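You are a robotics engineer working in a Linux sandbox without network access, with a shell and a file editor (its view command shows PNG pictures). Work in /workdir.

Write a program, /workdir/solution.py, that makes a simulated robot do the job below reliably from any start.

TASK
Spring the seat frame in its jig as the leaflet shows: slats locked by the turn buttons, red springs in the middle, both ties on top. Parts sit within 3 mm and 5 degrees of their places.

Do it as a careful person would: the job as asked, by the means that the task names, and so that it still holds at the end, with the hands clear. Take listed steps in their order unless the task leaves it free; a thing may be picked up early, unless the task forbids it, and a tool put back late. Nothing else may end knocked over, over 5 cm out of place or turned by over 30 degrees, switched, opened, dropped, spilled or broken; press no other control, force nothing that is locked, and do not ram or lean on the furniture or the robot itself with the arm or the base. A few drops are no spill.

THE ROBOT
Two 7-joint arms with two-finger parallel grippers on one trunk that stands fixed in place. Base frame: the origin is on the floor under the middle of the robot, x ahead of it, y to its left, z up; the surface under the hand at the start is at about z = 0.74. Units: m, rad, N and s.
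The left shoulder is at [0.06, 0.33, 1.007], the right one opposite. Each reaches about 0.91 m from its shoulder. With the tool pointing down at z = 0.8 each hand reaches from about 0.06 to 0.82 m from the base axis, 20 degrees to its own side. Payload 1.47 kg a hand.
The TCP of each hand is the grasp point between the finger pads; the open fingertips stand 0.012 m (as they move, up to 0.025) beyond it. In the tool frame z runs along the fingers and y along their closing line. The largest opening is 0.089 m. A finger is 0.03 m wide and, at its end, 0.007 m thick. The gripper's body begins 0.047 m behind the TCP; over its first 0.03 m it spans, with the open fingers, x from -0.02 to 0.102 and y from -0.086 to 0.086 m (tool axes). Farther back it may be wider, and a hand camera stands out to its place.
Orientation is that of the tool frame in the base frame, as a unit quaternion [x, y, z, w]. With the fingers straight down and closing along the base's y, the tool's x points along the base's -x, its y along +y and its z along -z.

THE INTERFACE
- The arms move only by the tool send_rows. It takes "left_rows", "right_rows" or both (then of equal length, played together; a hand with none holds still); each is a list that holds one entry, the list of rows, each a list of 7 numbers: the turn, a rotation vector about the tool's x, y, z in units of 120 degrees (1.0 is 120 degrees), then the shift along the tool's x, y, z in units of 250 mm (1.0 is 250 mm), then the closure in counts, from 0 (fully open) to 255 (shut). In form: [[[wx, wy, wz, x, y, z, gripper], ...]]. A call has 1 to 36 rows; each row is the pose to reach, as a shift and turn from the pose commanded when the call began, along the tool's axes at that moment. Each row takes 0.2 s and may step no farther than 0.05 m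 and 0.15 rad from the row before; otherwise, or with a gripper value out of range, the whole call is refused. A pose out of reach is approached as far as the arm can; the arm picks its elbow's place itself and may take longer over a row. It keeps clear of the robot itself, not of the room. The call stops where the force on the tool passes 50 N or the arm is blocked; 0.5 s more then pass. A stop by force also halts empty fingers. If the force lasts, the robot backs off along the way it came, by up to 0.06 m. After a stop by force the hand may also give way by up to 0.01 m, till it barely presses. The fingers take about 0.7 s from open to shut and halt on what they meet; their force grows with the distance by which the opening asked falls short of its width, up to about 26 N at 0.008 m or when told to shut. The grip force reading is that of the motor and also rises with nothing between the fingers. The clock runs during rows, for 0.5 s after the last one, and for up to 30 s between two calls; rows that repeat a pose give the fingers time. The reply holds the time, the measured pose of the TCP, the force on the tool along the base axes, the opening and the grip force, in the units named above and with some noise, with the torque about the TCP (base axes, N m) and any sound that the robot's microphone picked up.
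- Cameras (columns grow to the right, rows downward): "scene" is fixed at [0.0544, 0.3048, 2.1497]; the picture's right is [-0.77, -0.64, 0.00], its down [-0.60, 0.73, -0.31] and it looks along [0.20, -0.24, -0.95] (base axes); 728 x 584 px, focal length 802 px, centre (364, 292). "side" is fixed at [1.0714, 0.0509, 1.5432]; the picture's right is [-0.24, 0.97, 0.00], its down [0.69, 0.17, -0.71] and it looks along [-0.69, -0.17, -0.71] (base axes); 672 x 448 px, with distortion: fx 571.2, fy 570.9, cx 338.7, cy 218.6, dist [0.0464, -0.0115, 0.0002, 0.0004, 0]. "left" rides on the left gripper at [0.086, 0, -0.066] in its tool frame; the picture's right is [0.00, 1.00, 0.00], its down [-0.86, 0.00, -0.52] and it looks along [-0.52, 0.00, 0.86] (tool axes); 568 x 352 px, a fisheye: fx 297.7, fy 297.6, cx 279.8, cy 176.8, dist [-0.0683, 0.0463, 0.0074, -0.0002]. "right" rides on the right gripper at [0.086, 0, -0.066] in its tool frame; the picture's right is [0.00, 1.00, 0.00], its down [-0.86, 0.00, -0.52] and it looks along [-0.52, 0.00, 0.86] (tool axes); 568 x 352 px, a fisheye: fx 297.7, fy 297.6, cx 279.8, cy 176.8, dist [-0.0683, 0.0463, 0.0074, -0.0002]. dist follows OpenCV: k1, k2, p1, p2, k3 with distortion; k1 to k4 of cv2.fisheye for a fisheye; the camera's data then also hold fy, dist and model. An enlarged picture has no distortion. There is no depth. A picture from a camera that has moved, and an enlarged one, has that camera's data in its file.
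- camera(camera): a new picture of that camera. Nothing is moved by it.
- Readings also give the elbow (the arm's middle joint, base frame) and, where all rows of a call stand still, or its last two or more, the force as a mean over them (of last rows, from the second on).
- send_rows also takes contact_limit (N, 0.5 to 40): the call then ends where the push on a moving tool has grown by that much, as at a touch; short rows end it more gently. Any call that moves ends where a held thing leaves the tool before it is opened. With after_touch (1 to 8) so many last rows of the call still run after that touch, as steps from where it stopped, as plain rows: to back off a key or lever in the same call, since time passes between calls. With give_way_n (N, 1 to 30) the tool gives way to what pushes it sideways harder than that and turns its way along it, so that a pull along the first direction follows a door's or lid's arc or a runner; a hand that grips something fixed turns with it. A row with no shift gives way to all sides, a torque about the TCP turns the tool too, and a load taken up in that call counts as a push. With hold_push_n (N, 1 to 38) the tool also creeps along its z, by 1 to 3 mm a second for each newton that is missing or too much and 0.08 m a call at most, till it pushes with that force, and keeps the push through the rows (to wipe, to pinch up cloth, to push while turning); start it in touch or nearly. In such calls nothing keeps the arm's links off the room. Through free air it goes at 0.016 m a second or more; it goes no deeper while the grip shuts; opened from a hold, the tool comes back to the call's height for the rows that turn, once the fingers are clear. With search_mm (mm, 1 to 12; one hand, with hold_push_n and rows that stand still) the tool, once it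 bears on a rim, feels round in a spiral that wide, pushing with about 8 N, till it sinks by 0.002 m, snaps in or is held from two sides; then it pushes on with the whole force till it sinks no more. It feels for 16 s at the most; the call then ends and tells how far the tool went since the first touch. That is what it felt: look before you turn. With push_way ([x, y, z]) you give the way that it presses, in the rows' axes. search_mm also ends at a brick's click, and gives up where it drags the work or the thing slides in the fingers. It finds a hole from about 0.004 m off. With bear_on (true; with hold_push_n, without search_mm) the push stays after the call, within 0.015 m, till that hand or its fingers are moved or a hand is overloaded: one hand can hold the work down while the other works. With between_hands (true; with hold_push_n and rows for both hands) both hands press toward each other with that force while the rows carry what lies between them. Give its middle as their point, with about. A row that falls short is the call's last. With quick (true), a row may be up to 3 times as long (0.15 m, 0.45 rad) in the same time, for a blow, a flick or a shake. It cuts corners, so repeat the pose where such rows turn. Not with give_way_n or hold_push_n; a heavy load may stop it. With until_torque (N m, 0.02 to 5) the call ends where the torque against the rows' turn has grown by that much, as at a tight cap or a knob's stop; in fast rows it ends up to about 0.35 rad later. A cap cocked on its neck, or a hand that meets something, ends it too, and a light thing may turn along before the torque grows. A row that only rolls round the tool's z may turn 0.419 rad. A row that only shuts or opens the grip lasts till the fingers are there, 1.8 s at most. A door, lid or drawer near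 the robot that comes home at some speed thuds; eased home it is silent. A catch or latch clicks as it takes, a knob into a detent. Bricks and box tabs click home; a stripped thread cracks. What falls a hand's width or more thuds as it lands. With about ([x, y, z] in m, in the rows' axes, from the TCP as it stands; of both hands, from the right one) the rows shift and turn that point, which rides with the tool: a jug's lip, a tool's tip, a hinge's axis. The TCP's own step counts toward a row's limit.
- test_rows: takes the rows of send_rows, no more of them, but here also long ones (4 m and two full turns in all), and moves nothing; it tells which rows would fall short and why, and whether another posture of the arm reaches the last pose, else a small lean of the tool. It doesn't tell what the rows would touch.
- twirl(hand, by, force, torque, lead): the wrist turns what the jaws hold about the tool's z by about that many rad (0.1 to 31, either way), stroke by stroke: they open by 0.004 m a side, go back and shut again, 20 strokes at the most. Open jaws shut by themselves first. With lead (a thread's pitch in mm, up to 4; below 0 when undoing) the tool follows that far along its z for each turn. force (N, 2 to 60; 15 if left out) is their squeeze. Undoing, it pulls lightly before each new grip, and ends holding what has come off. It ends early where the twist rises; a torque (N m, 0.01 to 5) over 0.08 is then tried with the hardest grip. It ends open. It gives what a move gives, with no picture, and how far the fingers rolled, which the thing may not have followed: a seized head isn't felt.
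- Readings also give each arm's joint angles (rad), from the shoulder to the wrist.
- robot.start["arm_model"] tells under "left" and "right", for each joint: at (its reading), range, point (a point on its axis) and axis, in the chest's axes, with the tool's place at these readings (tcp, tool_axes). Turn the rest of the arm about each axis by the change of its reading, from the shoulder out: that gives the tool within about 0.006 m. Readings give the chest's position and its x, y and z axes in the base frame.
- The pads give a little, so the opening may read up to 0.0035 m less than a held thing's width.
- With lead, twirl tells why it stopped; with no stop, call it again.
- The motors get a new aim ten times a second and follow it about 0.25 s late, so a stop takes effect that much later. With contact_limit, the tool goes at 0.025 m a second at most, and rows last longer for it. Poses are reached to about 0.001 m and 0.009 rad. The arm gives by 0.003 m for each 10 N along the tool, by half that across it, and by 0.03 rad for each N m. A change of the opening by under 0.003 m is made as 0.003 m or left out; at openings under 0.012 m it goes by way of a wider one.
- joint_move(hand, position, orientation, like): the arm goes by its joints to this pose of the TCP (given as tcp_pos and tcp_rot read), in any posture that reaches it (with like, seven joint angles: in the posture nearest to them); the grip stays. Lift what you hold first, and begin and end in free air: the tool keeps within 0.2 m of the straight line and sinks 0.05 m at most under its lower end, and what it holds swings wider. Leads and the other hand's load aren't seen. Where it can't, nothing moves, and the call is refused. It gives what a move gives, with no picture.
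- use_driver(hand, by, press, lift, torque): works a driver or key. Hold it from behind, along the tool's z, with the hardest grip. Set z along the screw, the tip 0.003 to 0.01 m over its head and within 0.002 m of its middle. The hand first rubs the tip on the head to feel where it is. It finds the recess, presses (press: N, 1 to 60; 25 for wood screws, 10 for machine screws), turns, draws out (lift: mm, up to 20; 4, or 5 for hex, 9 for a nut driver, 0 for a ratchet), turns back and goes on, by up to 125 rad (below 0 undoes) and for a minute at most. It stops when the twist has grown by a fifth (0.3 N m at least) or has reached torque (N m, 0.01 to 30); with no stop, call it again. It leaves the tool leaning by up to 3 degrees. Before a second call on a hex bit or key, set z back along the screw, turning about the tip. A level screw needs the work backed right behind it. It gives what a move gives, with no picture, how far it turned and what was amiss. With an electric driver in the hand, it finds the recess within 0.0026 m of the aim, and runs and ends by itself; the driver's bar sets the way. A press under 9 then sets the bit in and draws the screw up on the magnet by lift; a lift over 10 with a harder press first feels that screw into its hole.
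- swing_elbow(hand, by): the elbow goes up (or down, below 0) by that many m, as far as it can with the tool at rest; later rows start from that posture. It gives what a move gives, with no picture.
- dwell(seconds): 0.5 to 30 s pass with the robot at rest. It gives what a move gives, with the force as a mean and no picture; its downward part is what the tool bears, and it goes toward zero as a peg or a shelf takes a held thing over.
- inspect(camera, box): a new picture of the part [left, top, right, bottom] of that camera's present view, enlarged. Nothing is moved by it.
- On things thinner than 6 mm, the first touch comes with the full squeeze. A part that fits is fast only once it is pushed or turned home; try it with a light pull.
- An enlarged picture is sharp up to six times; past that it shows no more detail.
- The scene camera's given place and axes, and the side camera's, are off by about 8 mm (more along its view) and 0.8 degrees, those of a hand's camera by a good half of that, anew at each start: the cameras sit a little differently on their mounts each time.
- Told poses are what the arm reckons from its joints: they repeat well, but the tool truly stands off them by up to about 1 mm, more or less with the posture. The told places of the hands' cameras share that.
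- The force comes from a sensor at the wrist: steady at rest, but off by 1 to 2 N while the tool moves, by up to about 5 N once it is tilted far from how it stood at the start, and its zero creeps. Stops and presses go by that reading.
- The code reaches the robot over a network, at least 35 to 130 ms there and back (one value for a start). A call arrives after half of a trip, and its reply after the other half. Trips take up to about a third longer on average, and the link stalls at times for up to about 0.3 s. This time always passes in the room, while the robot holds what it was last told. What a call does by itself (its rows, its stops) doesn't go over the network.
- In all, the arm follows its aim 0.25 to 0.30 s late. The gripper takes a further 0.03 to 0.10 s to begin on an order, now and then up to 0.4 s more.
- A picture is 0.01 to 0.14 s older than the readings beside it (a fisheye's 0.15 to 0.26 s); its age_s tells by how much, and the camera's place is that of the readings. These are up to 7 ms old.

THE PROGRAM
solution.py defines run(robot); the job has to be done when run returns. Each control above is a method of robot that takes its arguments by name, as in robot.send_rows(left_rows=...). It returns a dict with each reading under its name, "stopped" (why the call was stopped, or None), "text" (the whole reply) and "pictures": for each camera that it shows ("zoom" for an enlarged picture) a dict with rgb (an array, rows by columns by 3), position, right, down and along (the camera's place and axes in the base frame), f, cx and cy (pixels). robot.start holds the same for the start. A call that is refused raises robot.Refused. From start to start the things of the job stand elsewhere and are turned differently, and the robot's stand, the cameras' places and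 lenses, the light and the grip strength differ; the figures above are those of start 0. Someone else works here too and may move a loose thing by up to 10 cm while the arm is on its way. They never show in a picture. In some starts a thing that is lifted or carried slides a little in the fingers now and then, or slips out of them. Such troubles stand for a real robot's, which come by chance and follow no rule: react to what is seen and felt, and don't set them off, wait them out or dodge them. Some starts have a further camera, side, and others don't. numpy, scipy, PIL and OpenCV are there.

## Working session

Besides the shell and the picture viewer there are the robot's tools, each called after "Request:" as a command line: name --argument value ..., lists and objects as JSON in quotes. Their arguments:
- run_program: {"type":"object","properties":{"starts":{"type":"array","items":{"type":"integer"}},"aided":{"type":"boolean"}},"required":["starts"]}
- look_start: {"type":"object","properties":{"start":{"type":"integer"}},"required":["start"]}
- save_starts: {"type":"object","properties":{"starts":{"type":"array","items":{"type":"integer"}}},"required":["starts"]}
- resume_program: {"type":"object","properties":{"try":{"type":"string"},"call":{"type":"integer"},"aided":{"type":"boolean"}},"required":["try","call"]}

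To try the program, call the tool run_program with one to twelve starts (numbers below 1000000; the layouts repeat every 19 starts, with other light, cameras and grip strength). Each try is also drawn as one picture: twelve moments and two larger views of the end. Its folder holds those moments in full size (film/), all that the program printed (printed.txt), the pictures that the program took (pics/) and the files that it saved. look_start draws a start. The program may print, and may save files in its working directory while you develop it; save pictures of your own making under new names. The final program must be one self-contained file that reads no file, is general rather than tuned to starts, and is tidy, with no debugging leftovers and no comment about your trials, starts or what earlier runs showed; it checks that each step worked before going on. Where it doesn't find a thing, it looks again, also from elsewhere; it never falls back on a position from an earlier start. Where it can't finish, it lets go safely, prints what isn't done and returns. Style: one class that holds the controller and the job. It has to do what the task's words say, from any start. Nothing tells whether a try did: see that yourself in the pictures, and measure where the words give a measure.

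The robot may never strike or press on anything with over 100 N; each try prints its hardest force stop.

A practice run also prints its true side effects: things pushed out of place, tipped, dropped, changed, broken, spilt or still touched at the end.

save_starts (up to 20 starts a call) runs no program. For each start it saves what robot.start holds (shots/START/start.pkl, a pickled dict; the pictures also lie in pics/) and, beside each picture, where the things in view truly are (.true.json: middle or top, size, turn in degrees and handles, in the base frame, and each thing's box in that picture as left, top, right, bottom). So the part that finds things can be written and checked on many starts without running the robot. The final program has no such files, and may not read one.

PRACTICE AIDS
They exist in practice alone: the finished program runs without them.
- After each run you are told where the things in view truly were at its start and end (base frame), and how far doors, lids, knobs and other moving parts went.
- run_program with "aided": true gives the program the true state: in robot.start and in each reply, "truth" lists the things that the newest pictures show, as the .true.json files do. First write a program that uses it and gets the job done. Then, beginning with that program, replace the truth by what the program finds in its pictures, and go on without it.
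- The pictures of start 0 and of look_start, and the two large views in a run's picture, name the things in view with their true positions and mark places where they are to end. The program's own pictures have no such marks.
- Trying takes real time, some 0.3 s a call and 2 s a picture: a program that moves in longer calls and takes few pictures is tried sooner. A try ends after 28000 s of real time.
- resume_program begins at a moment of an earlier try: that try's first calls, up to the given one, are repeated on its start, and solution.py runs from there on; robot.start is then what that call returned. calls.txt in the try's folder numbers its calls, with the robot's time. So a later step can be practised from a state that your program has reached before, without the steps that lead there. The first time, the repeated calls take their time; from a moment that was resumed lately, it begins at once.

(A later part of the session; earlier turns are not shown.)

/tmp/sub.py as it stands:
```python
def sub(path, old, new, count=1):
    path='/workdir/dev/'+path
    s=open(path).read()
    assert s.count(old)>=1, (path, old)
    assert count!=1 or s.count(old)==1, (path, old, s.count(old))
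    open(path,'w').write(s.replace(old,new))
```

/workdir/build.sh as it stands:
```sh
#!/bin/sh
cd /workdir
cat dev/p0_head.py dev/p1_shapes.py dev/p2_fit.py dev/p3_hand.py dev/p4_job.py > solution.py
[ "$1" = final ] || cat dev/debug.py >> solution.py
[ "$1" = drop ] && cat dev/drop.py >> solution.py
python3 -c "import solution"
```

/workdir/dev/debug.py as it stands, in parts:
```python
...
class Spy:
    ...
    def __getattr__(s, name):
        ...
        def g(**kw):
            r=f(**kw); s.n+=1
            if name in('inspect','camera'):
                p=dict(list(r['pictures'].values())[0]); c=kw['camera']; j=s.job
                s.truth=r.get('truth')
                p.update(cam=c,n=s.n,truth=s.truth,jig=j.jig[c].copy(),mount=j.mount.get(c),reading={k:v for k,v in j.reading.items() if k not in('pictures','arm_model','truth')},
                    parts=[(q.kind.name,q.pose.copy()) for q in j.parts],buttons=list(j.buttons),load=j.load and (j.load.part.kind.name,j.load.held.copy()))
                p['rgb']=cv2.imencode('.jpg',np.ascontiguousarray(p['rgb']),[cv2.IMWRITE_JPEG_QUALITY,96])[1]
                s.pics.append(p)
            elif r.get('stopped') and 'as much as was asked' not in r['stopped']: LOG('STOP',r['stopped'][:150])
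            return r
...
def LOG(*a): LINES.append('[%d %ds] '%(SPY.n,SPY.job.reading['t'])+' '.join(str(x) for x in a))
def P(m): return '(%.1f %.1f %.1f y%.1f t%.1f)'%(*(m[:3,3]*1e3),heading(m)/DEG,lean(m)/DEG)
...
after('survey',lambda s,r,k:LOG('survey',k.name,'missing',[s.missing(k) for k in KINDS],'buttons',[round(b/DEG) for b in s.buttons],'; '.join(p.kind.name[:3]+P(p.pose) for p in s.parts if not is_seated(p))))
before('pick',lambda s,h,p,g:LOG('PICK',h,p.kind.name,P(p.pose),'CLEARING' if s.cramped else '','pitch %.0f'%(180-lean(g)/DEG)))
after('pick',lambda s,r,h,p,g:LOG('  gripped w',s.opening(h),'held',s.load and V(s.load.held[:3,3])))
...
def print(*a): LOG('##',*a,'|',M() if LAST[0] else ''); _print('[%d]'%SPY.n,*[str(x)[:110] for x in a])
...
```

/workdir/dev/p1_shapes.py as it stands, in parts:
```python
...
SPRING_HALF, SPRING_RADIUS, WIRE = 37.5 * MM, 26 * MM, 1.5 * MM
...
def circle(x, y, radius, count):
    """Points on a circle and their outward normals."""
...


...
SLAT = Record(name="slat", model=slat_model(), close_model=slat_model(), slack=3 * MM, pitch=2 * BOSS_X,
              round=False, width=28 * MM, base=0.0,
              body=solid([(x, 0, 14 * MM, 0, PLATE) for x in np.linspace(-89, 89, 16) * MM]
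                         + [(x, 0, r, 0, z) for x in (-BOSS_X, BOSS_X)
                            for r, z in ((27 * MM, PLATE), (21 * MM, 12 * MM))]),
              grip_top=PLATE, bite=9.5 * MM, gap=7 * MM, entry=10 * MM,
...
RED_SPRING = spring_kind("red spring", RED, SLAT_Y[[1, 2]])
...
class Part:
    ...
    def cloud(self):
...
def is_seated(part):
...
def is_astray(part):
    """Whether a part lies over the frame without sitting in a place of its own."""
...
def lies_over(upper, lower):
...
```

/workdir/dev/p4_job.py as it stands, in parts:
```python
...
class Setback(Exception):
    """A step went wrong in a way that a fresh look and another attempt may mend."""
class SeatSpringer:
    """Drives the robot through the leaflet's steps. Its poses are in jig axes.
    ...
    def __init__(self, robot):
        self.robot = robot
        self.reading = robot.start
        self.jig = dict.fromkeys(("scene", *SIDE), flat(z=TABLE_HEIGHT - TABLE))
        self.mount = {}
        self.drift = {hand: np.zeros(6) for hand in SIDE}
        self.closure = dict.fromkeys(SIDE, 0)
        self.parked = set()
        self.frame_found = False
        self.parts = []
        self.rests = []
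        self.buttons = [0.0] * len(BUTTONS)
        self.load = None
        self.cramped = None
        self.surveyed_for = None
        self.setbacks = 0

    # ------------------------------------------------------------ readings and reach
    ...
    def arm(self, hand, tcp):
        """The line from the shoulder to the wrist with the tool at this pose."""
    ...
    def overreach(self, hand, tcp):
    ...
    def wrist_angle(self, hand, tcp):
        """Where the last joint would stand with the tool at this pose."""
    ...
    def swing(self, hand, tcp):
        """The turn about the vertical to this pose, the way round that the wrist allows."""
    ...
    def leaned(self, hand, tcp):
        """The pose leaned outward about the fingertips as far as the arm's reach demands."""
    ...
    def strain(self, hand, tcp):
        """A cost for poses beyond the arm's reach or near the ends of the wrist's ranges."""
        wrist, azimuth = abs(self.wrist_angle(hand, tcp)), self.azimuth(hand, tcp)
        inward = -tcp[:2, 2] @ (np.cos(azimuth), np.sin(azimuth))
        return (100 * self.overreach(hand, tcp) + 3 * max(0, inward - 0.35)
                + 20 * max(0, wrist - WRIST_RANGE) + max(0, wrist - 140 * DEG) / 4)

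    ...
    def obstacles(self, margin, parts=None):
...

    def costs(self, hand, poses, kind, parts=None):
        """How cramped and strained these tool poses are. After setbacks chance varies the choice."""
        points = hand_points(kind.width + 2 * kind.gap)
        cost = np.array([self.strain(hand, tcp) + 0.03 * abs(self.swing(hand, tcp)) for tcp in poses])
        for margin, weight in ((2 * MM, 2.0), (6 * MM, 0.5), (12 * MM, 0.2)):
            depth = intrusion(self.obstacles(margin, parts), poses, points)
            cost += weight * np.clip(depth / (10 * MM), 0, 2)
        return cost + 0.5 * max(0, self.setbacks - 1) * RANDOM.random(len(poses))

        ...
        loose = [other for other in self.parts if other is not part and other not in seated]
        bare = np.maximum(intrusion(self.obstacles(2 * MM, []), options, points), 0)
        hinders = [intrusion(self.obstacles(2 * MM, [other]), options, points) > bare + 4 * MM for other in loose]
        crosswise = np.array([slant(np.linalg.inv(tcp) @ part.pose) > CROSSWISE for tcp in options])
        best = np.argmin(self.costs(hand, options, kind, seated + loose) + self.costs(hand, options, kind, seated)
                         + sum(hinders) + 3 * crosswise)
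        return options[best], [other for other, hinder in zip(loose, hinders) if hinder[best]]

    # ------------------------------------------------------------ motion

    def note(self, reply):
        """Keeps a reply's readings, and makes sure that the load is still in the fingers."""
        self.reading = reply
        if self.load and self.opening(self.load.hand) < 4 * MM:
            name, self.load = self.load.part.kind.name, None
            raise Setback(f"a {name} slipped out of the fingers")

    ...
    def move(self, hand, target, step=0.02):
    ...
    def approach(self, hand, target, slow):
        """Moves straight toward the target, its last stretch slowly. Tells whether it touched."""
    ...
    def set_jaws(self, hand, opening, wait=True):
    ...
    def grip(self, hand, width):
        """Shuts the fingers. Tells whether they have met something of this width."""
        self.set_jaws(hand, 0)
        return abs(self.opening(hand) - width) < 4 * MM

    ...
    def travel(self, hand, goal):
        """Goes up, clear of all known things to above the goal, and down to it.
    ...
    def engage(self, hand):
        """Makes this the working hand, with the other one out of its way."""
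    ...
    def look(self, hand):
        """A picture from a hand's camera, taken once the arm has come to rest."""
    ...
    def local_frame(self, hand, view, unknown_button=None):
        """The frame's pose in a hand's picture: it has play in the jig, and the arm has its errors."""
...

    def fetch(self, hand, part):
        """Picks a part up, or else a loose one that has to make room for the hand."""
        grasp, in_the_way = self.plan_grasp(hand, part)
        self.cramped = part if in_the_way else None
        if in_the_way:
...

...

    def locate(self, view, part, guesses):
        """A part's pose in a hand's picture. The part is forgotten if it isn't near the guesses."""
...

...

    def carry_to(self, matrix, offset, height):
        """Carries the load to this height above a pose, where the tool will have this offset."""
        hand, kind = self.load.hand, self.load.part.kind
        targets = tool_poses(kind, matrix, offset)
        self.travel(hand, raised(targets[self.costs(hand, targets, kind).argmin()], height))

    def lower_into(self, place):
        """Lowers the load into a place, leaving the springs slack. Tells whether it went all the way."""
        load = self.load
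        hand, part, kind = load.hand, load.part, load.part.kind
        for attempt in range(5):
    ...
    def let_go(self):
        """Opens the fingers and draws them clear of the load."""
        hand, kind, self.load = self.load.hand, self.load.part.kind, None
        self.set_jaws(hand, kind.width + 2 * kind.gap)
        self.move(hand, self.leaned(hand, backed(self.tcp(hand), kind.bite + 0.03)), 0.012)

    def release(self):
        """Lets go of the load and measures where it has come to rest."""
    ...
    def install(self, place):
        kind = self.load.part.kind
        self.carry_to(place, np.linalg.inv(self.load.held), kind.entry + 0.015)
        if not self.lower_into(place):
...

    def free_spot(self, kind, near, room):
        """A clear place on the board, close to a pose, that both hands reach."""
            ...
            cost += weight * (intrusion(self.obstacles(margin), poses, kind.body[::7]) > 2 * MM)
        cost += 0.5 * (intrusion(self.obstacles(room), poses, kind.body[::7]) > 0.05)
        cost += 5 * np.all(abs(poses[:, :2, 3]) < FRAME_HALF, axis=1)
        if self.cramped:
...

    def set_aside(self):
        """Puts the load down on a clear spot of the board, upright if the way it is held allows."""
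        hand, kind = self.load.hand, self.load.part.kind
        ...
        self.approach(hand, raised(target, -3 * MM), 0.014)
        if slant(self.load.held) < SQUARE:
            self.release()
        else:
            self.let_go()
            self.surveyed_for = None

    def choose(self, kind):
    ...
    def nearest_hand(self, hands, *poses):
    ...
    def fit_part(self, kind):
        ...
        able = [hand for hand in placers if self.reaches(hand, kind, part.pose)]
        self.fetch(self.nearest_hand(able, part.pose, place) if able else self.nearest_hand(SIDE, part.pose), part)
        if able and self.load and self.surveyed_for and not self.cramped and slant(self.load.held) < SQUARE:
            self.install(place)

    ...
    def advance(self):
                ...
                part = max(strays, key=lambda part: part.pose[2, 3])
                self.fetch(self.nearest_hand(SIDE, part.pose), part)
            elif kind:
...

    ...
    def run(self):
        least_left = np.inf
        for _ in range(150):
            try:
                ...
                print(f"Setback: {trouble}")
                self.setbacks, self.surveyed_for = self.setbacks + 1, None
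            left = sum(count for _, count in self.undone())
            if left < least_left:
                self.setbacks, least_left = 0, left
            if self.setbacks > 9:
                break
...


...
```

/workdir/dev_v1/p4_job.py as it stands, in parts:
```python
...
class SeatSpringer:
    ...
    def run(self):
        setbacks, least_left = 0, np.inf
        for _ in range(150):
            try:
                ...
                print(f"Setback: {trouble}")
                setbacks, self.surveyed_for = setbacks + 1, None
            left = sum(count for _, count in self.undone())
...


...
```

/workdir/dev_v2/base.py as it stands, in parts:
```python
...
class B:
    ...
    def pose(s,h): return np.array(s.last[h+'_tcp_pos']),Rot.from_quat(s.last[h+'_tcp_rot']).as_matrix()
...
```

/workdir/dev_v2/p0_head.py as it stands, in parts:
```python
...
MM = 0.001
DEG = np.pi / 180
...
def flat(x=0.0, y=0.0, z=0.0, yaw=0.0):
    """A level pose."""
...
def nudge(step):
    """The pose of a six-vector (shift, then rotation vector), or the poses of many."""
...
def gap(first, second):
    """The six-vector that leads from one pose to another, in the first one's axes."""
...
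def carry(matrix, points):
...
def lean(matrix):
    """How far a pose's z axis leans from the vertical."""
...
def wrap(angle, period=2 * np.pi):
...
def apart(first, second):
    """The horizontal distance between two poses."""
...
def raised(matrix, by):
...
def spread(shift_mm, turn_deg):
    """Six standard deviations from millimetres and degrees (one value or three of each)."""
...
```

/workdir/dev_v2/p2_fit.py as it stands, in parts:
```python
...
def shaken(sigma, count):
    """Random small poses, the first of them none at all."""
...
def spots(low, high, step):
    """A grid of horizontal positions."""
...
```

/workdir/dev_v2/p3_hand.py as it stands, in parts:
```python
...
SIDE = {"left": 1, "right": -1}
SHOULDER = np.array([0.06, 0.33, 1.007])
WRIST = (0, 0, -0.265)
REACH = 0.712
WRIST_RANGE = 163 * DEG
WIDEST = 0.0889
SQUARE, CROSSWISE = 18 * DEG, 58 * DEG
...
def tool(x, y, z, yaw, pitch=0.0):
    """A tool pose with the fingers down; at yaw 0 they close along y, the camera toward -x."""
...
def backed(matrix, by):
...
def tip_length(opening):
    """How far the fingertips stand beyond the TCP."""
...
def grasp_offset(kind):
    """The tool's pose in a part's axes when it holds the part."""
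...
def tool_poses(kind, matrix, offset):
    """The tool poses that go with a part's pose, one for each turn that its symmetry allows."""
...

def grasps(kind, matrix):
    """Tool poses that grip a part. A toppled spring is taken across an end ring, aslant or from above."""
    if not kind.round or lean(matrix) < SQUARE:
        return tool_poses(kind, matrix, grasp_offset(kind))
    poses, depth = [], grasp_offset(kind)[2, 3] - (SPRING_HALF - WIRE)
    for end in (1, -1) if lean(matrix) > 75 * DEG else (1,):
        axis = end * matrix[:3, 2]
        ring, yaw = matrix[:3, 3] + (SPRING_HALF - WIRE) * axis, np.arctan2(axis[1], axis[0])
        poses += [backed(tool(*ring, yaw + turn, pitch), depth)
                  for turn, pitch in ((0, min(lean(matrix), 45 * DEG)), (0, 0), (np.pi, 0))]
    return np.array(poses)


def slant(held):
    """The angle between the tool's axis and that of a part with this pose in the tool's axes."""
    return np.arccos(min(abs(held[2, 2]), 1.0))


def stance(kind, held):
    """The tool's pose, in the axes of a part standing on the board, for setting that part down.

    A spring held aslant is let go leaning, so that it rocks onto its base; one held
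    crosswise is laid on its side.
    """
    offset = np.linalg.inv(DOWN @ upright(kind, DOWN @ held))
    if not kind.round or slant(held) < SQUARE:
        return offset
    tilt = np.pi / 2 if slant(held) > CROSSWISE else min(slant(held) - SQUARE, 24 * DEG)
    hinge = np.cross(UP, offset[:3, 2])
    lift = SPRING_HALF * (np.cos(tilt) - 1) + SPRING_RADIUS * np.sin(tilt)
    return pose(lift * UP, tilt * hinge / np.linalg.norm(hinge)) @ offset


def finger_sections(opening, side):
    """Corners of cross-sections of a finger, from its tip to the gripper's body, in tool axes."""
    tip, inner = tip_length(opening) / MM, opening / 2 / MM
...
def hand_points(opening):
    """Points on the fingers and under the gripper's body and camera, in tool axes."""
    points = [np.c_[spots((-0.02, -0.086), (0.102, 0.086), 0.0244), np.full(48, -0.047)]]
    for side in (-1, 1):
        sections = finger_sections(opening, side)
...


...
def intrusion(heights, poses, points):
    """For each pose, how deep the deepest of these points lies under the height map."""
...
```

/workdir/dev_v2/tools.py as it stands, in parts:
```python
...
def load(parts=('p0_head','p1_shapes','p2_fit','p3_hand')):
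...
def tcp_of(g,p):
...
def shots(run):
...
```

View /workdir/v/t2.png

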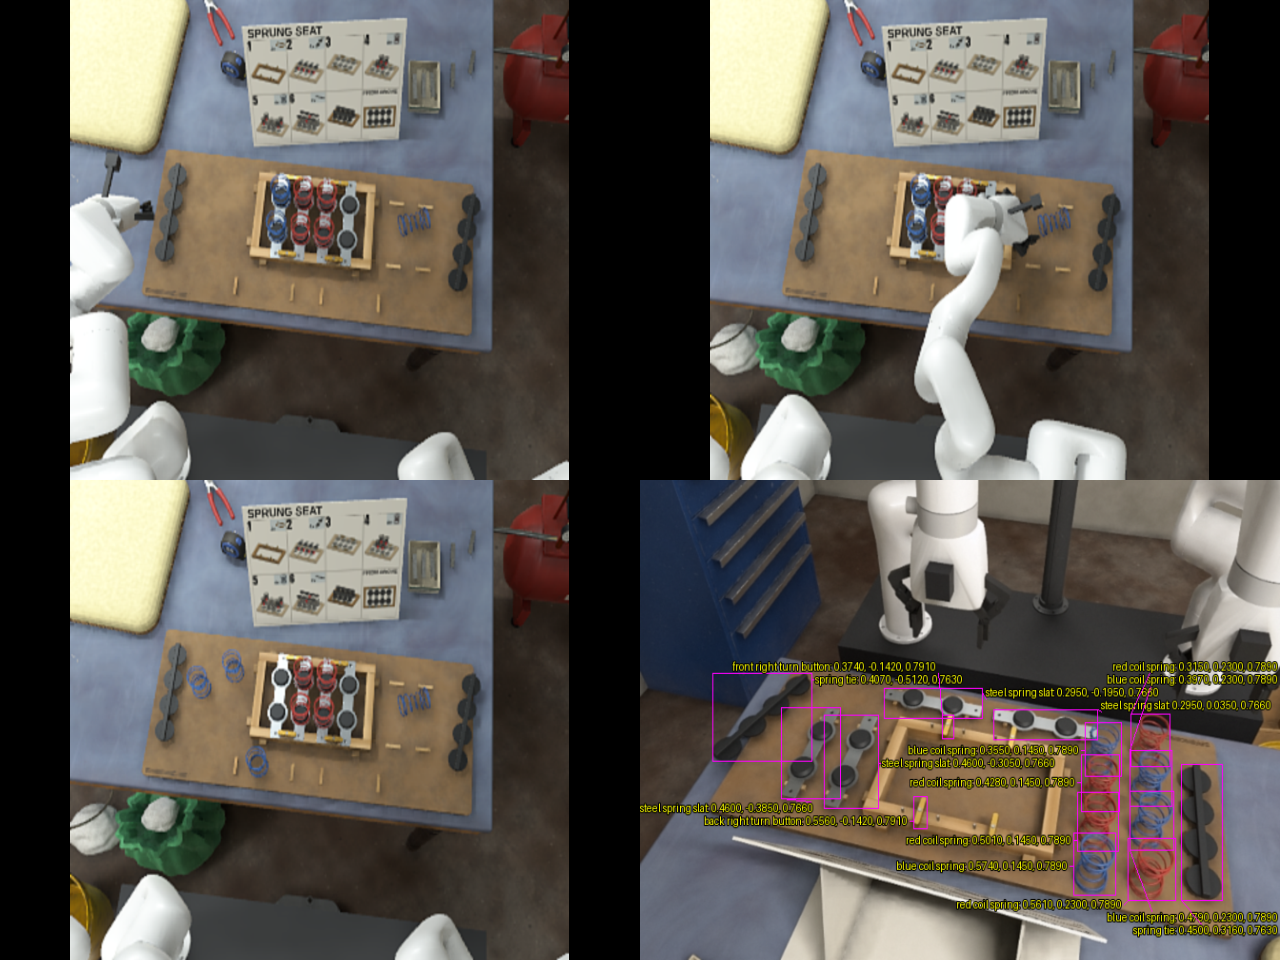

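```bash
cd /workdir/dev; cat > v13.py <<'E'
from tools import *
g=load(); globals().update(g)
for run in ('016_start17','016_start13','016_start1','015_start13','015_start17'):
    S=shots(run); last=None
    for n,p in S.items():
        if p['cam']=='scene': continue
        t=tcp_of(g,p)
        if 180-lean(t)/DEG>15 and n>40:
            h=p['cam']; w=carry(t,WRIST)-SHOULDER*(1,SIDE[h],1); az=np.arctan2(w[1],w[0]); d=np.arctan2(t[1,2],t[0,2])
            s='%s %d %s tcp %s lean %.0f dir %.0f wr %.2f/%.2f j %s'%(run[4:],n,h[0],t[:3,3],180-lean(t)/DEG,wrap(d-az)/DEG,np.hypot(*w[:2]),w[2],np.array(p['reading'][h+'_joint angles']))
            if last is None or np.linalg.norm(last-t[:3,3])>0.02: print(s)
            last=t[:3,3]
E
python3 v13.py
```

```text
start17 250 l tcp [0.57 0.09 0.84] lean 45 dir 120 wr 0.63/0.02 j [-1.62 -1.35  1.77  1.48  0.54  1.36  1.61]
start17 257 l tcp [0.35 0.12 0.87] lean 22 dir -88 wr 0.34/0.11 j [-0.79 -0.63  1.15  2.58  1.08  1.19  0.92]
start17 410 l tcp [0.29 0.08 0.82] lean 45 dir 119 wr 0.39/-0.00 j [-0.45 -0.82  1.74  2.54  0.12  0.8   1.85]
start17 417 l tcp [0.35 0.13 0.86] lean 21 dir 134 wr 0.41/0.10 j [ 0.51 -0.05  0.24  2.41 -0.3   1.05 -0.65]
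start17 652 l tcp [0.45 0.25 0.87] lean 34 dir 32 wr 0.26/0.08 j [-0.45 -0.39  0.72  2.91 -0.28 -0.02 -2.41]
start17 666 l tcp [0.36 0.24 0.82] lean 45 dir 57 wr 0.17/-0.00 j [ 0.24 -0.36  0.19  2.99 -2.02  0.39  2.53]
start13 254 l tcp [0.73 0.17 0.81] lean 45 dir -91 wr 0.66/-0.01 j [-0.24  0.97  0.41  1.26  0.53  1.   -1.86]
start13 285 l tcp [0.42 0.15 0.82] lean 45 dir 65 wr 0.28/0.00 j [-0.86 -0.76  1.94  2.76  1.08 -0.09  0.39]
start13 295 l tcp [0.74 0.17 0.81] lean 45 dir -91 wr 0.67/-0.01 j [-0.23  1.02  0.41  1.19  0.52  1.03 -1.85]
start1 287 l tcp [0.51 0.27 0.82] lean 45 dir -4 wr 0.27/-0.00 j [-2.17 -0.48  2.15  2.77 -0.52 -0.82  0.57]
start1 294 l tcp [ 0.46 -0.24  0.86] lean 21 dir -95 wr 0.70/0.10 j [-2.03 -1.04  2.55  0.9   0.88  1.43  1.23]
start1 352 l tcp [ 0.5  -0.15  0.82] lean 45 dir -76 wr 0.58/-0.00 j [ 0.12  0.81  0.67  1.72  0.55  0.58 -1.75]
start1 358 l tcp [ 0.48 -0.22  0.86] lean 21 dir 93 wr 0.69/0.10 j [ 0.99  0.95  0.1   0.95 -0.47  1.29 -1.37]
start1 466 r tcp [ 0.61 -0.17  0.82] lean 43 dir -102 wr 0.58/0.01 j [-1.64 -1.38  1.77  1.72  0.66  1.03  1.32]
start1 485 l tcp [0.51 0.44 1.  ] lean 30 dir -18 wr 0.34/0.22 j [-0.82 -0.39  0.53  2.45  0.6   0.59 -0.71]
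start1 488 l tcp [0.51 0.24 1.  ] lean 30 dir 15 wr 0.33/0.22 j [-0.72 -0.58  0.9   2.47  0.64  0.6  -0.24]
start1 491 l tcp [0.51 0.04 1.  ] lean 30 dir 42 wr 0.43/0.22 j [-0.92 -0.64  1.42  2.15  0.56  0.69  0.25]
start1 496 r tcp [ 0.51 -0.4   1.  ] lean 30 dir 13 wr 0.33/0.22 j [-0.71 -0.42  0.52  2.49  0.57  0.57 -0.58]
start1 499 r tcp [ 0.51 -0.2   1.  ] lean 30 dir -22 wr 0.35/0.22 j [-0.69 -0.56  0.96  2.44  0.55  0.58 -0.07]
start1 502 r tcp [0.51 0.   1.  ] lean 30 dir -47 wr 0.46/0.22 j [-0.99 -0.62  1.54  2.05  0.46  0.7   0.39]
start1 505 r tcp [ 0.61 -0.18  0.82] lean 45 dir -103 wr 0.58/0.00 j [-1.64 -1.33  1.81  1.73  0.57  1.    1.37]
start1 524 l tcp [0.51 0.44 1.  ] lean 30 dir -19 wr 0.34/0.22 j [-0.73 -0.37  0.45  2.46  0.56  0.58 -0.68]
start1 527 l tcp [0.51 0.24 1.  ] lean 30 dir 16 wr 0.33/0.22 j [-0.64 -0.53  0.84  2.48  0.54  0.56 -0.16]
start1 530 l tcp [0.51 0.04 1.  ] lean 30 dir 43 wr 0.43/0.22 j [-0.9  -0.58  1.42  2.15  0.45  0.66  0.32]
start1 535 r tcp [ 0.51 -0.4   1.  ] lean 30 dir 13 wr 0.33/0.22 j [-0.7  -0.43  0.51  2.49  0.57  0.58 -0.59]
start1 538 r tcp [ 0.51 -0.2   1.  ] lean 30 dir -22 wr 0.35/0.22 j [-0.69 -0.56  0.97  2.44  0.55  0.58 -0.08]
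start1 541 r tcp [0.51 0.   1.  ] lean 30 dir -46 wr 0.46/0.22 j [-0.99 -0.62  1.54  2.05  0.47  0.7   0.38]
start1 544 r tcp [ 0.61 -0.18  0.82] lean 45 dir -104 wr 0.58/0.00 j [-1.64 -1.34  1.81  1.73  0.57  1.01  1.37]
start1 562 l tcp [0.51 0.44 1.  ] lean 30 dir -19 wr 0.34/0.22 j [-0.71 -0.37  0.43  2.46  0.54  0.57 -0.67]
start1 565 l tcp [0.51 0.24 1.  ] lean 30 dir 16 wr 0.33/0.22 j [-0.63 -0.52  0.83  2.48  0.52  0.56 -0.15]
start1 568 l tcp [0.51 0.04 1.  ] lean 30 dir 43 wr 0.43/0.22 j [-0.9  -0.56  1.42  2.16  0.43  0.65  0.34]
start1 573 r tcp [ 0.51 -0.4   1.  ] lean 30 dir 13 wr 0.33/0.22 j [-0.71 -0.42  0.51  2.49  0.56  0.58 -0.58]
start1 576 r tcp [ 0.51 -0.2   1.  ] lean 30 dir -22 wr 0.35/0.22 j [-0.69 -0.56  0.97  2.44  0.56  0.58 -0.08]
start1 579 r tcp [0.51 0.   1.  ] lean 30 dir -46 wr 0.46/0.22 j [-0.99 -0.63  1.54  2.05  0.48  0.7   0.38]
start1 582 r tcp [ 0.61 -0.18  0.82] lean 45 dir -103 wr 0.58/0.00 j [-1.64 -1.34  1.81  1.73  0.58  1.    1.37]
start1 601 l tcp [0.51 0.44 1.  ] lean 30 dir -19 wr 0.34/0.22 j [-0.72 -0.37  0.43  2.46  0.56  0.58 -0.68]
start1 604 l tcp [0.51 0.24 1.  ] lean 30 dir 16 wr 0.33/0.22 j [-0.64 -0.53  0.84  2.48  0.53  0.56 -0.15]
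start1 607 l tcp [0.51 0.04 1.  ] lean 30 dir 42 wr 0.43/0.22 j [-0.9  -0.57  1.42  2.16  0.45  0.66  0.32]
start1 612 r tcp [ 0.51 -0.4   1.  ] lean 30 dir 11 wr 0.33/0.22 j [-0.71 -0.43  0.52  2.5   0.57  0.56 -0.59]
start1 615 r tcp [ 0.51 -0.2   1.  ] lean 30 dir -23 wr 0.35/0.22 j [-0.69 -0.56  0.96  2.44  0.55  0.58 -0.08]
start1 618 r tcp [0.51 0.   1.  ] lean 30 dir -45 wr 0.46/0.23 j [-0.99 -0.62  1.53  2.05  0.47  0.7   0.38]
start1 621 r tcp [ 0.67 -0.33  0.82] lean 45 dir 126 wr 0.70/0.00 j [-0.59  1.16  0.74  0.99  0.01  1.53 -2.04]
start1 639 l tcp [0.51 0.44 1.  ] lean 30 dir -18 wr 0.34/0.22 j [-0.72 -0.37  0.43  2.46  0.55  0.57 -0.67]
start1 642 l tcp [0.51 0.24 1.  ] lean 30 dir 16 wr 0.33/0.23 j [-0.64 -0.54  0.84  2.48  0.54  0.57 -0.17]
start1 645 l tcp [0.51 0.04 1.  ] lean 30 dir 41 wr 0.43/0.23 j [-0.89 -0.56  1.41  2.16  0.45  0.65  0.32]
start1 650 r tcp [ 0.51 -0.4   1.  ] lean 30 dir 12 wr 0.33/0.23 j [-0.72 -0.44  0.53  2.49  0.58  0.58 -0.59]
start1 653 r tcp [ 0.51 -0.2   1.  ] lean 30 dir -22 wr 0.35/0.22 j [-0.68 -0.56  0.96  2.44  0.56  0.58 -0.09]
start1 656 r tcp [0.51 0.   1.  ] lean 30 dir -46 wr 0.46/0.22 j [-1.   -0.63  1.54  2.05  0.48  0.71  0.38]
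start1 659 r tcp [ 0.61 -0.17  0.82] lean 45 dir -103 wr 0.58/0.00 j [-1.64 -1.34  1.81  1.73  0.58  1.    1.37]
start13 187 l tcp [0.54 0.1  0.85] lean 45 dir -67 wr 0.43/0.03 j [-0.1   0.27  0.41  2.23  1.25  0.57 -2.09]
start13 194 l tcp [0.4  0.08 0.87] lean 19 dir 153 wr 0.49/0.11 j [ 0.08  0.23  0.67  2.09 -0.3   1.19 -0.3 ]
start13 238 l tcp [0.62 0.28 0.82] lean 45 dir -95 wr 0.55/0.00 j [-0.37  0.55  0.23  1.87  0.87  0.95 -2.19]
start13 253 l tcp [0.64 0.12 0.82] lean 43 dir 130 wr 0.71/0.01 j [-2.19 -1.48  1.79  0.72  0.64  1.76  1.96]
start13 267 l tcp [0.62 0.28 0.82] lean 45 dir -99 wr 0.56/0.00 j [-0.37  0.58  0.24  1.82  0.8   1.   -2.18]
start13 285 l tcp [0.36 0.06 0.81] lean 31 dir 95 wr 0.40/0.04 j [-0.06  0.21  1.02  2.43 -1.    0.89 -0.81]
start13 299 l tcp [0.62 0.27 0.82] lean 45 dir -100 wr 0.57/0.00 j [-0.36  0.6   0.24  1.79  0.79  1.02 -2.18]
start13 307 l tcp [ 0.41 -0.12  0.87] lean 20 dir 122 wr 0.61/0.11 j [ 0.74  0.59  0.38  1.54 -0.52  1.29 -0.78]
start13 378 r tcp [0.33 0.04 0.82] lean 45 dir -33 wr 0.29/-0.00 j [-1.   -0.47  2.15  2.77  0.24 -0.53  0.51]
start13 384 r tcp [0.4  0.06 0.86] lean 21 dir -156 wr 0.60/0.10 j [-1.79 -0.59  2.6   1.61  0.12  1.35 -0.56]
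start13 411 r tcp [0.3  0.03 0.81] lean 45 dir -71 wr 0.33/-0.01 j [-0.43 -0.81  1.84  2.72  0.27 -0.01  1.14]
start13 417 r tcp [0.39 0.07 0.86] lean 23 dir 121 wr 0.57/0.10 j [-1.74 -0.58  2.34  1.75  0.76  1.34  0.63]
start13 485 l tcp [0.73 0.25 0.81] lean 45 dir -98 wr 0.67/-0.01 j [-0.32  0.98  0.33  1.21  0.57  1.13 -1.95]
start13 577 l tcp [0.5  0.2  0.87] lean 21 dir -166 wr 0.55/0.11 j [0.17 0.35 0.08 1.83 0.07 1.32 0.24]
start17 196 l tcp [0.52 0.16 0.82] lean 45 dir 99 wr 0.48/-0.00 j [-1.22 -1.5   1.71  2.14  0.91  0.92  1.06]
start17 281 l tcp [0.61 0.3  0.82] lean 45 dir -134 wr 0.66/0.00 j [-0.29  0.88  0.18  1.26  0.42  1.57 -2.41]
start17 296 l tcp [0.52 0.16 0.82] lean 45 dir 99 wr 0.48/0.00 j [-1.21 -1.49  1.7   2.14  0.9   0.92  1.07]
start17 311 l tcp [0.61 0.3  0.82] lean 45 dir -134 wr 0.66/0.00 j [-0.31  0.87  0.2   1.28  0.41  1.55 -2.41]
```

```bash
cd /workdir && python3 - <<'E'
import sys; sys.path.insert(0,'/tmp')
from sub import sub
p='p3_hand.py'
s=open('dev/'+p).read()
a=s.index('def grasps(kind, matrix):'); b=s.index('def slant(held):')
sub(p,s[a:b],'''def grasps(kind, matrix):
    """Tool poses that grip a part.

    A slat that has rolled may be taken with the tool more upright than it. A toppled spring
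    is taken across an end ring, aslant or from above, or from end to end.
    """
    offset = grasp_offset(kind)
    if kind is SLAT and abs(roll := np.arctan2(matrix[2, 1], matrix[2, 2])) > 6 * DEG:
        return np.concatenate([tool_poses(kind, matrix @ pose(turn=(-share * roll, 0, 0)), offset)
                               for share in (0, 0.5, 1) if share * abs(roll) < 35 * DEG])
    if not kind.round or lean(matrix) < SQUARE:
        return tool_poses(kind, matrix, offset)
    poses, lying = [], lean(matrix) > 70 * DEG
    for end in (1, -1) if lying else (1,):
        axis = end * matrix[:3, 2]
        ring, yaw = matrix[:3, 3] + (SPRING_HALF - WIRE) * axis, np.arctan2(axis[1], axis[0])
        poses += [backed(tool(*ring, yaw + turn, pitch), offset[2, 3] - (SPRING_HALF - WIRE))
                  for turn, pitch in ((0, min(lean(matrix), 45 * DEG)), (0, 0), (np.pi, 0))]
        if lying:
            across = tool(*matrix[:3, 3], yaw - np.pi / 2) @ pose(turn=(-np.arcsin(axis[2]), 0, 0))
            poses.append(backed(across, SPRING_RADIUS - kind.bite + tip_length(2 * SPRING_HALF)))
    return np.array(poses)


def span(kind, held):
    """The width between the fingers of a part with this pose in the tool's axes."""
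    return 2 * SPRING_HALF if kind.round and abs(held[1, 2]) > 0.7 else kind.width


def gape(kind, held):
    """How far the fingers open for a part with this pose in the tool's axes."""
    return min(span(kind, held) + 2 * kind.gap, WIDEST)


''')
sub(p,'''    """Points on the fingers and under the gripper's body and camera, in tool axes."""
    points = [np.c_[spots((-0.02, -0.086), (0.102, 0.086), 0.0244), np.full(48, -0.047)]]
''','''    """Points on the fingers, under the gripper's body and camera and round the wrist, in tool axes."""
    points = [np.c_[spots((-0.02, -0.086), (0.102, 0.086), 0.0244), np.full(48, -0.047)]]
    points += [np.c_[circle(0, 0, 0.07, 16)[0], np.full(16, z)] for z in np.arange(-0.08, -0.25, -0.025)]
''')
p='p4_job.py'
sub(p,'''        """A cost for poses beyond the arm's reach or near the ends of the wrist's ranges."""
        wrist, azimuth = abs(self.wrist_angle(hand, tcp)), self.azimuth(hand, tcp)
        inward = -tcp[:2, 2] @ (np.cos(azimuth), np.sin(azimuth))
        return (100 * self.overreach(hand, tcp) + 3 * max(0, inward - 0.35)
''','''        """A cost for poses too far or too near for the arm, or near the ends of the wrist's ranges."""
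        wrist, azimuth = abs(self.wrist_angle(hand, tcp)), self.azimuth(hand, tcp)
        inward = -tcp[:2, 2] @ (np.cos(azimuth), np.sin(azimuth))
        folded = max(0, NEAREST - np.linalg.norm(self.arm(hand, tcp)))
        return (100 * (self.overreach(hand, tcp) + folded) + 12 * max(0, inward - 0.15)
''')
sub('p3_hand.py',"REACH = 0.712","NEAREST, REACH = 0.28, 0.712")
s=open('dev/'+p).read()
a=s.index('    def costs(self'); b=s.index('    # ------------------------------------------------------------ motion')
sub(p,s[a:b],'''    def costs(self, hand, poses, points, parts=None):
        """How strained these tool poses are, and how cramped for a hand with these points."""
        cost = np.array([self.strain(hand, tcp) + 0.03 * abs(self.swing(hand, tcp)) for tcp in poses])
        for margin, weight in ((2 * MM, 2.0), (6 * MM, 0.5), (12 * MM, 0.2)):
            depth = np.maximum(intrusion(self.obstacles(margin, parts), poses, points), 0)
            cost += weight * (np.minimum(depth / (10 * MM), 1.5) + depth / (40 * MM))
        return cost

    def plan_grasp(self, hands, part):
        """The best hand and tool pose for gripping a part, and the loose parts in their way."""
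        options = grasps(part.kind, part.pose)
        holds = np.linalg.inv(options) @ part.pose
        points = np.array([hand_points(gape(part.kind, held)) for held in holds])
        seated = [other for other in self.parts if other is not part and is_seated(other)]
        loose = [other for other in self.parts if other is not part and other not in seated]
        bare = np.maximum(intrusion(self.obstacles(2 * MM, []), options, points), 0)
        hinders = [intrusion(self.obstacles(2 * MM, [other]), options, points) > bare + 4 * MM for other in loose]
        awkward = np.array([2 * slant(held) + 2 * (slant(held) > CROSSWISE) for held in holds])
        tried = np.array([sum(abs(tcp - miss)[:3].max() < 0.25 and apart(tcp, miss) < 0.02 for miss in self.misses)
                          for tcp in options])
        table = np.array([self.costs(hand, options, points, seated + loose) + self.costs(hand, options, points, seated)
                          + sum(hinders) + awkward + 4 * tried for hand in hands])
        row, best = np.unravel_index(table.argmin(), table.shape)
        return hands[row], options[best], [other for other, hinder in zip(loose, hinders) if hinder[best]]

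''')
sub(p,"        self.cramped = None\n        self.surveyed_for = None\n        self.setbacks = 0\n","        self.cramped = None\n        self.misses = []\n        self.surveyed_for = None\n")
sub(p,"        return abs(self.opening(hand) - width) < 4 * MM","        return 0.72 * width < self.opening(hand) < width + 4 * MM")
s=open('dev/'+p).read()
a=s.index('    def fetch(self'); b=s.index('    def locate(self')
sub(p,s[a:b],'''    def fetch(self, hands, part):
        """Picks a part up, or else a loose one that has to make room for the hand."""
        hand, grasp, in_the_way = self.plan_grasp(hands, part)
        self.cramped = part if in_the_way else None
        if in_the_way:
            part = min(in_the_way, key=lambda other: (lean(other.pose) > SQUARE, -other.cloud()[:, 2].max()))
            hand, grasp, _ = self.plan_grasp(list(SIDE), part)
        self.misses.append(grasp)
        self.pick(hand, part, grasp)
        self.misses.pop()

    def pick(self, hand, part, grasp):
        """Measures the part from just above it and grips it, unless it is seated or lies farther off."""
        kind, held = part.kind, np.linalg.inv(grasp) @ part.pose
        width, opening = span(kind, held), gape(kind, held)
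        self.engage(hand)
        self.set_jaws(hand, opening, wait=False)
        self.travel(hand, backed(grasp, kind.bite + 0.04))
        view = self.look(hand)
        guesses = part.pose @ shaken(spread((4, 4, 7), (6, 4, 15 if kind.round else 2)), 6000)
        measured = self.locate(view, part, guesses)
        far_off, astray = apart(part.pose, measured) > 15 * MM, is_astray(part)
        part.pose = np.linalg.inv(self.local_frame(hand, view)) @ measured if astray else measured
        grasp, planned = min(grasps(kind, measured), key=lambda tcp: abs(tcp - grasp).sum()), grasp
        if far_off or is_seated(part) or abs(grasp - planned).max() > 0.35:
            return
        if astray and any(lies_over(part, other) for other in self.parts if other.kind.round):
            self.surveyed_for = None
        above = self.leaned(hand, backed(grasp, kind.bite + 0.025))
        self.move(hand, above)
        if self.approach(hand, grasp, kind.bite + 3 * MM):
            self.move(hand, backed(self.tcp(hand), tip_length(width) - tip_length(opening) + 0.5 * MM))
        if gap(self.tcp(hand), grasp)[2] > kind.bite - 1.2 * MM or not self.grip(hand, width):
            self.set_jaws(hand, opening)
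            self.move(hand, above)
            raise Setback(f"the fingers did not get hold of a {kind.name}")
        centred = grasp @ nudge(gap(grasp, self.tcp(hand)) * (1, 0, 1, 0, 1, 0))
        self.parts.remove(part)
        self.load = Record(hand=hand, part=part, held=np.linalg.inv(centred) @ measured, opening=opening)

''')
sub(p,'''    def carry_to(self, matrix, offset, height):
        """Carries the load to this height above a pose, where the tool will have this offset."""
        hand, kind = self.load.hand, self.load.part.kind
        targets = tool_poses(kind, matrix, offset)
        self.travel(hand, raised(targets[self.costs(hand, targets, kind).argmin()], height))
''','''    def carry_to(self, targets, height):
        """Carries the load to this height above the best of these tool poses."""
        costs = self.costs(self.load.hand, targets, hand_points(self.load.opening))
        self.travel(self.load.hand, raised(targets[costs.argmin()], height))
''')
sub(p,'''        hand, kind, self.load = self.load.hand, self.load.part.kind, None
        self.set_jaws(hand, kind.width + 2 * kind.gap)
        self.move(hand, self.leaned(hand, backed(self.tcp(hand), kind.bite + 0.03)), 0.012)
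''','''        load, self.load = self.load, None
        self.set_jaws(load.hand, load.opening)
        self.move(load.hand, self.leaned(load.hand, backed(self.tcp(load.hand), load.part.kind.bite + 0.03)), 0.012)
''')
sub(p,"self.carry_to(place, np.linalg.inv(self.load.held), kind.entry + 0.015)","self.carry_to(tool_poses(kind, place, np.linalg.inv(self.load.held)), kind.entry + 0.015)")
sub(p,"        cost += 0.5 * (intrusion(self.obstacles(room), poses, kind.body[::7]) > 0.05)\n","""        for margin in (room / 2, room):
            cost += 0.4 * (intrusion(self.obstacles(margin), poses, kind.body[::7]) > 25 * MM)
""")
sub(p,'''        hand, kind = self.load.hand, self.load.part.kind
        room = 0.07 if slant(self.load.held) > CROSSWISE else 0.02
        spot = self.free_spot(kind, self.tcp(hand), room)
        self.carry_to(spot, stance(kind, self.load.held), 0.025)
''','''        hand, kind = self.load.hand, self.load.part.kind
        toppled = kind.round and slant(self.load.held) > SQUARE
        spot = self.free_spot(kind, self.tcp(hand), 0.07 if toppled else 0.012)
        targets = tool_poses(kind, spot, stance(kind, self.load.held))
        if toppled and slant(self.load.held) > CROSSWISE:
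            targets = targets[abs((targets @ self.load.held)[:, 0, 2]) > 0.95]
        self.carry_to(targets, 0.025)
''')
sub(p,'''        """Puts the load down on a clear spot of the board, upright if the way it is held allows."""''','''        """Puts the load on a clear spot of the board: upright if it can, else end on to the robot."""''')
sub(p,'''        if slant(self.load.held) < SQUARE:
            self.release()
        else:
            self.let_go()
            self.surveyed_for = None
''','''        if toppled:
            self.let_go()
            self.surveyed_for = None
        else:
            self.release()
''')
sub(p,"        self.fetch(self.nearest_hand(able, part.pose, place) if able else self.nearest_hand(SIDE, part.pose), part)\n        if able and self.load and self.surveyed_for and not self.cramped and slant(self.load.held) < SQUARE:\n            self.install(place)",
"""        direct = able and lean(part.pose) < SQUARE
        self.fetch([self.nearest_hand(able, part.pose, place)] if direct else list(SIDE), part)
        if self.load and self.load.hand in placers and slant(self.load.held) < SQUARE:
            if self.surveyed_for and not self.cramped:
                self.install(place)""")
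sub(p,"self.fetch(self.nearest_hand(SIDE, part.pose), part)","self.fetch(list(SIDE), part)")
sub(p,"        least_left = np.inf\n","        setbacks, least_left = 0, np.inf\n")
sub(p,"self.setbacks, self.surveyed_for = self.setbacks + 1, None","setbacks, self.surveyed_for = setbacks + 1, None")
sub(p,"self.setbacks, least_left = 0, left","setbacks, least_left = 0, left")
sub(p,"if self.setbacks > 9:","if setbacks > 11:")
sub('debug.py',"            elif r.get('stopped') and","""            elif name=='send_rows' and ('short' in r['text'] or 'reach' in r['text']): LOG('TEXT',r['text'][:300].replace('\\n',' '))
            elif r.get('stopped') and""")
sub('debug.py',"'pitch %.0f'%(180-lean(g)/DEG)","'pitch %.0f'%(180-lean(g)/DEG),'span %.0f'%(1e3*span(p.kind,np.linalg.inv(g)@p.pose))")
E
mv dev/drop.py dev/drop_tilt.py
cat > dev/drop.py <<'E'
# ---- development scenario: parts are let fall on their way, as a slip would
DROPS={'red spring':4,'blue spring':3,'slat':4,'tie':2}; DR=[None]; ARM=[False]; LASTK=[False]
_install=SeatSpringer.install; _follow=SeatSpringer.follow
def install(s,place):
    if DR[0] is None: DR[0]=np.random.default_rng(int(abs(s.robot.start['left_tcp_pos'][0])*1e4+s.robot.start['pictures']['scene']['f']*10))
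    k=s.load.part.kind
    if DROPS[k.name]>0 and not LASTK[0]:
        DROPS[k.name]-=1; ARM[0]=True; LASTK[0]=True
    else: LASTK[0]=False
    return _install(s,place)
def follow(s,hand,poses,**lim):
    if not ARM[0]: return _follow(s,hand,poses,**lim)
    ARM[0]=False; r=min(int(DR[0].choice([3,4,5,6,7,8])),len(poses)-1); batch=(poses+poses[-1:]*3)[:r+3]; k=s.load.part.kind
    steps=[gap(s.tcp(hand),t) for t in batch]; c=int(255*(1-min(k.width+0.02,WIDEST)/WIDEST))
    rows=[[*(st[3:]/(120*DEG)).tolist(),*(st[:3]/0.25).tolist(),255 if i<r else c] for i,st in enumerate(steps)]
    LOG('DROP',k.name,'row',r,P(batch[r]@s.load.held)); s.load=None; s.closure[hand]=c
    s.reading=s.robot.send_rows(**{hand+'_rows':[rows]})
    raise Setback('let fall')
SeatSpringer.install=install; SeatSpringer.follow=follow
E
./build.sh drop; cd dev; python3 - <<'E'
from tools import *
g=load(); globals().update(g)
m=pose((0,0,0),(0,1.4,0))@flat(yaw=.5); m=flat(yaw=.7)@m
for t in grasps(RED_SPRING,m):
    h=np.linalg.inv(t)@m; print(t[:3,3]*1e3,h[:3,2],h[:3,3]*1e3,span(RED_SPRING,h),slant(h)/DEG)
m=flat(yaw=1)@pose(turn=(.3,0,0))
for t in grasps(SLAT,m): h=np.linalg.inv(t)@m; print(t[:3,2],slant(h)/DEG,h[:3,3]*1e3)
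E
```

```text
[30.2  25.44 10.13] [-0.58 -0.   -0.82] [20.76  0.   35.08] 0.052000000000000005 35.214091318315226
[27.13 22.85 11.79] [-0.99 -0.   -0.17] [35.48 -0.   11.79] 0.052000000000000005 80.21409131831524
[27.13 22.85 11.79] [ 0.99  0.   -0.17] [-35.48   0.    11.79] 0.052000000000000005 80.21409131831524
[-3.18 -2.68 24.08] [-0.  1. -0.] [ 0.   -0.   24.43] 0.075 90.0
[-30.2  -25.44  -2.11] [ 0.82 -0.    0.58] [29.41 -0.   26.43] 0.052000000000000005 54.785908681684774
[-27.13 -22.85  -0.45] [ 0.99 -0.   -0.17] [35.48 -0.   -0.45] 0.052000000000000005 80.21409131831524
[-27.13 -22.85  -0.45] [-0.99  0.   -0.17] [-35.48   0.    -0.45] 0.052000000000000005 80.21409131831524
[-3.18 -2.68 24.08] [-0. -1. -0.] [ 0.    0.   24.43] 0.075 90.0
[-0.25  0.16 -0.96] 8.537736462515939e-07 [ 0.    0.   18.05]
[-0.25  0.16 -0.96] 8.537736462515939e-07 [-0.   -0.   18.05]
[-0.13  0.08 -0.99] 8.594366926962408 [-0.   -0.   18.05]
[-0.13  0.08 -0.99] 8.594366926962408 [ 0.    0.   18.05]
[ 0. -0. -1.] 17.18873385392464 [-0.   -0.   18.05]
[ 0. -0. -1.] 17.18873385392464 [-0.   -0.   18.05]
```

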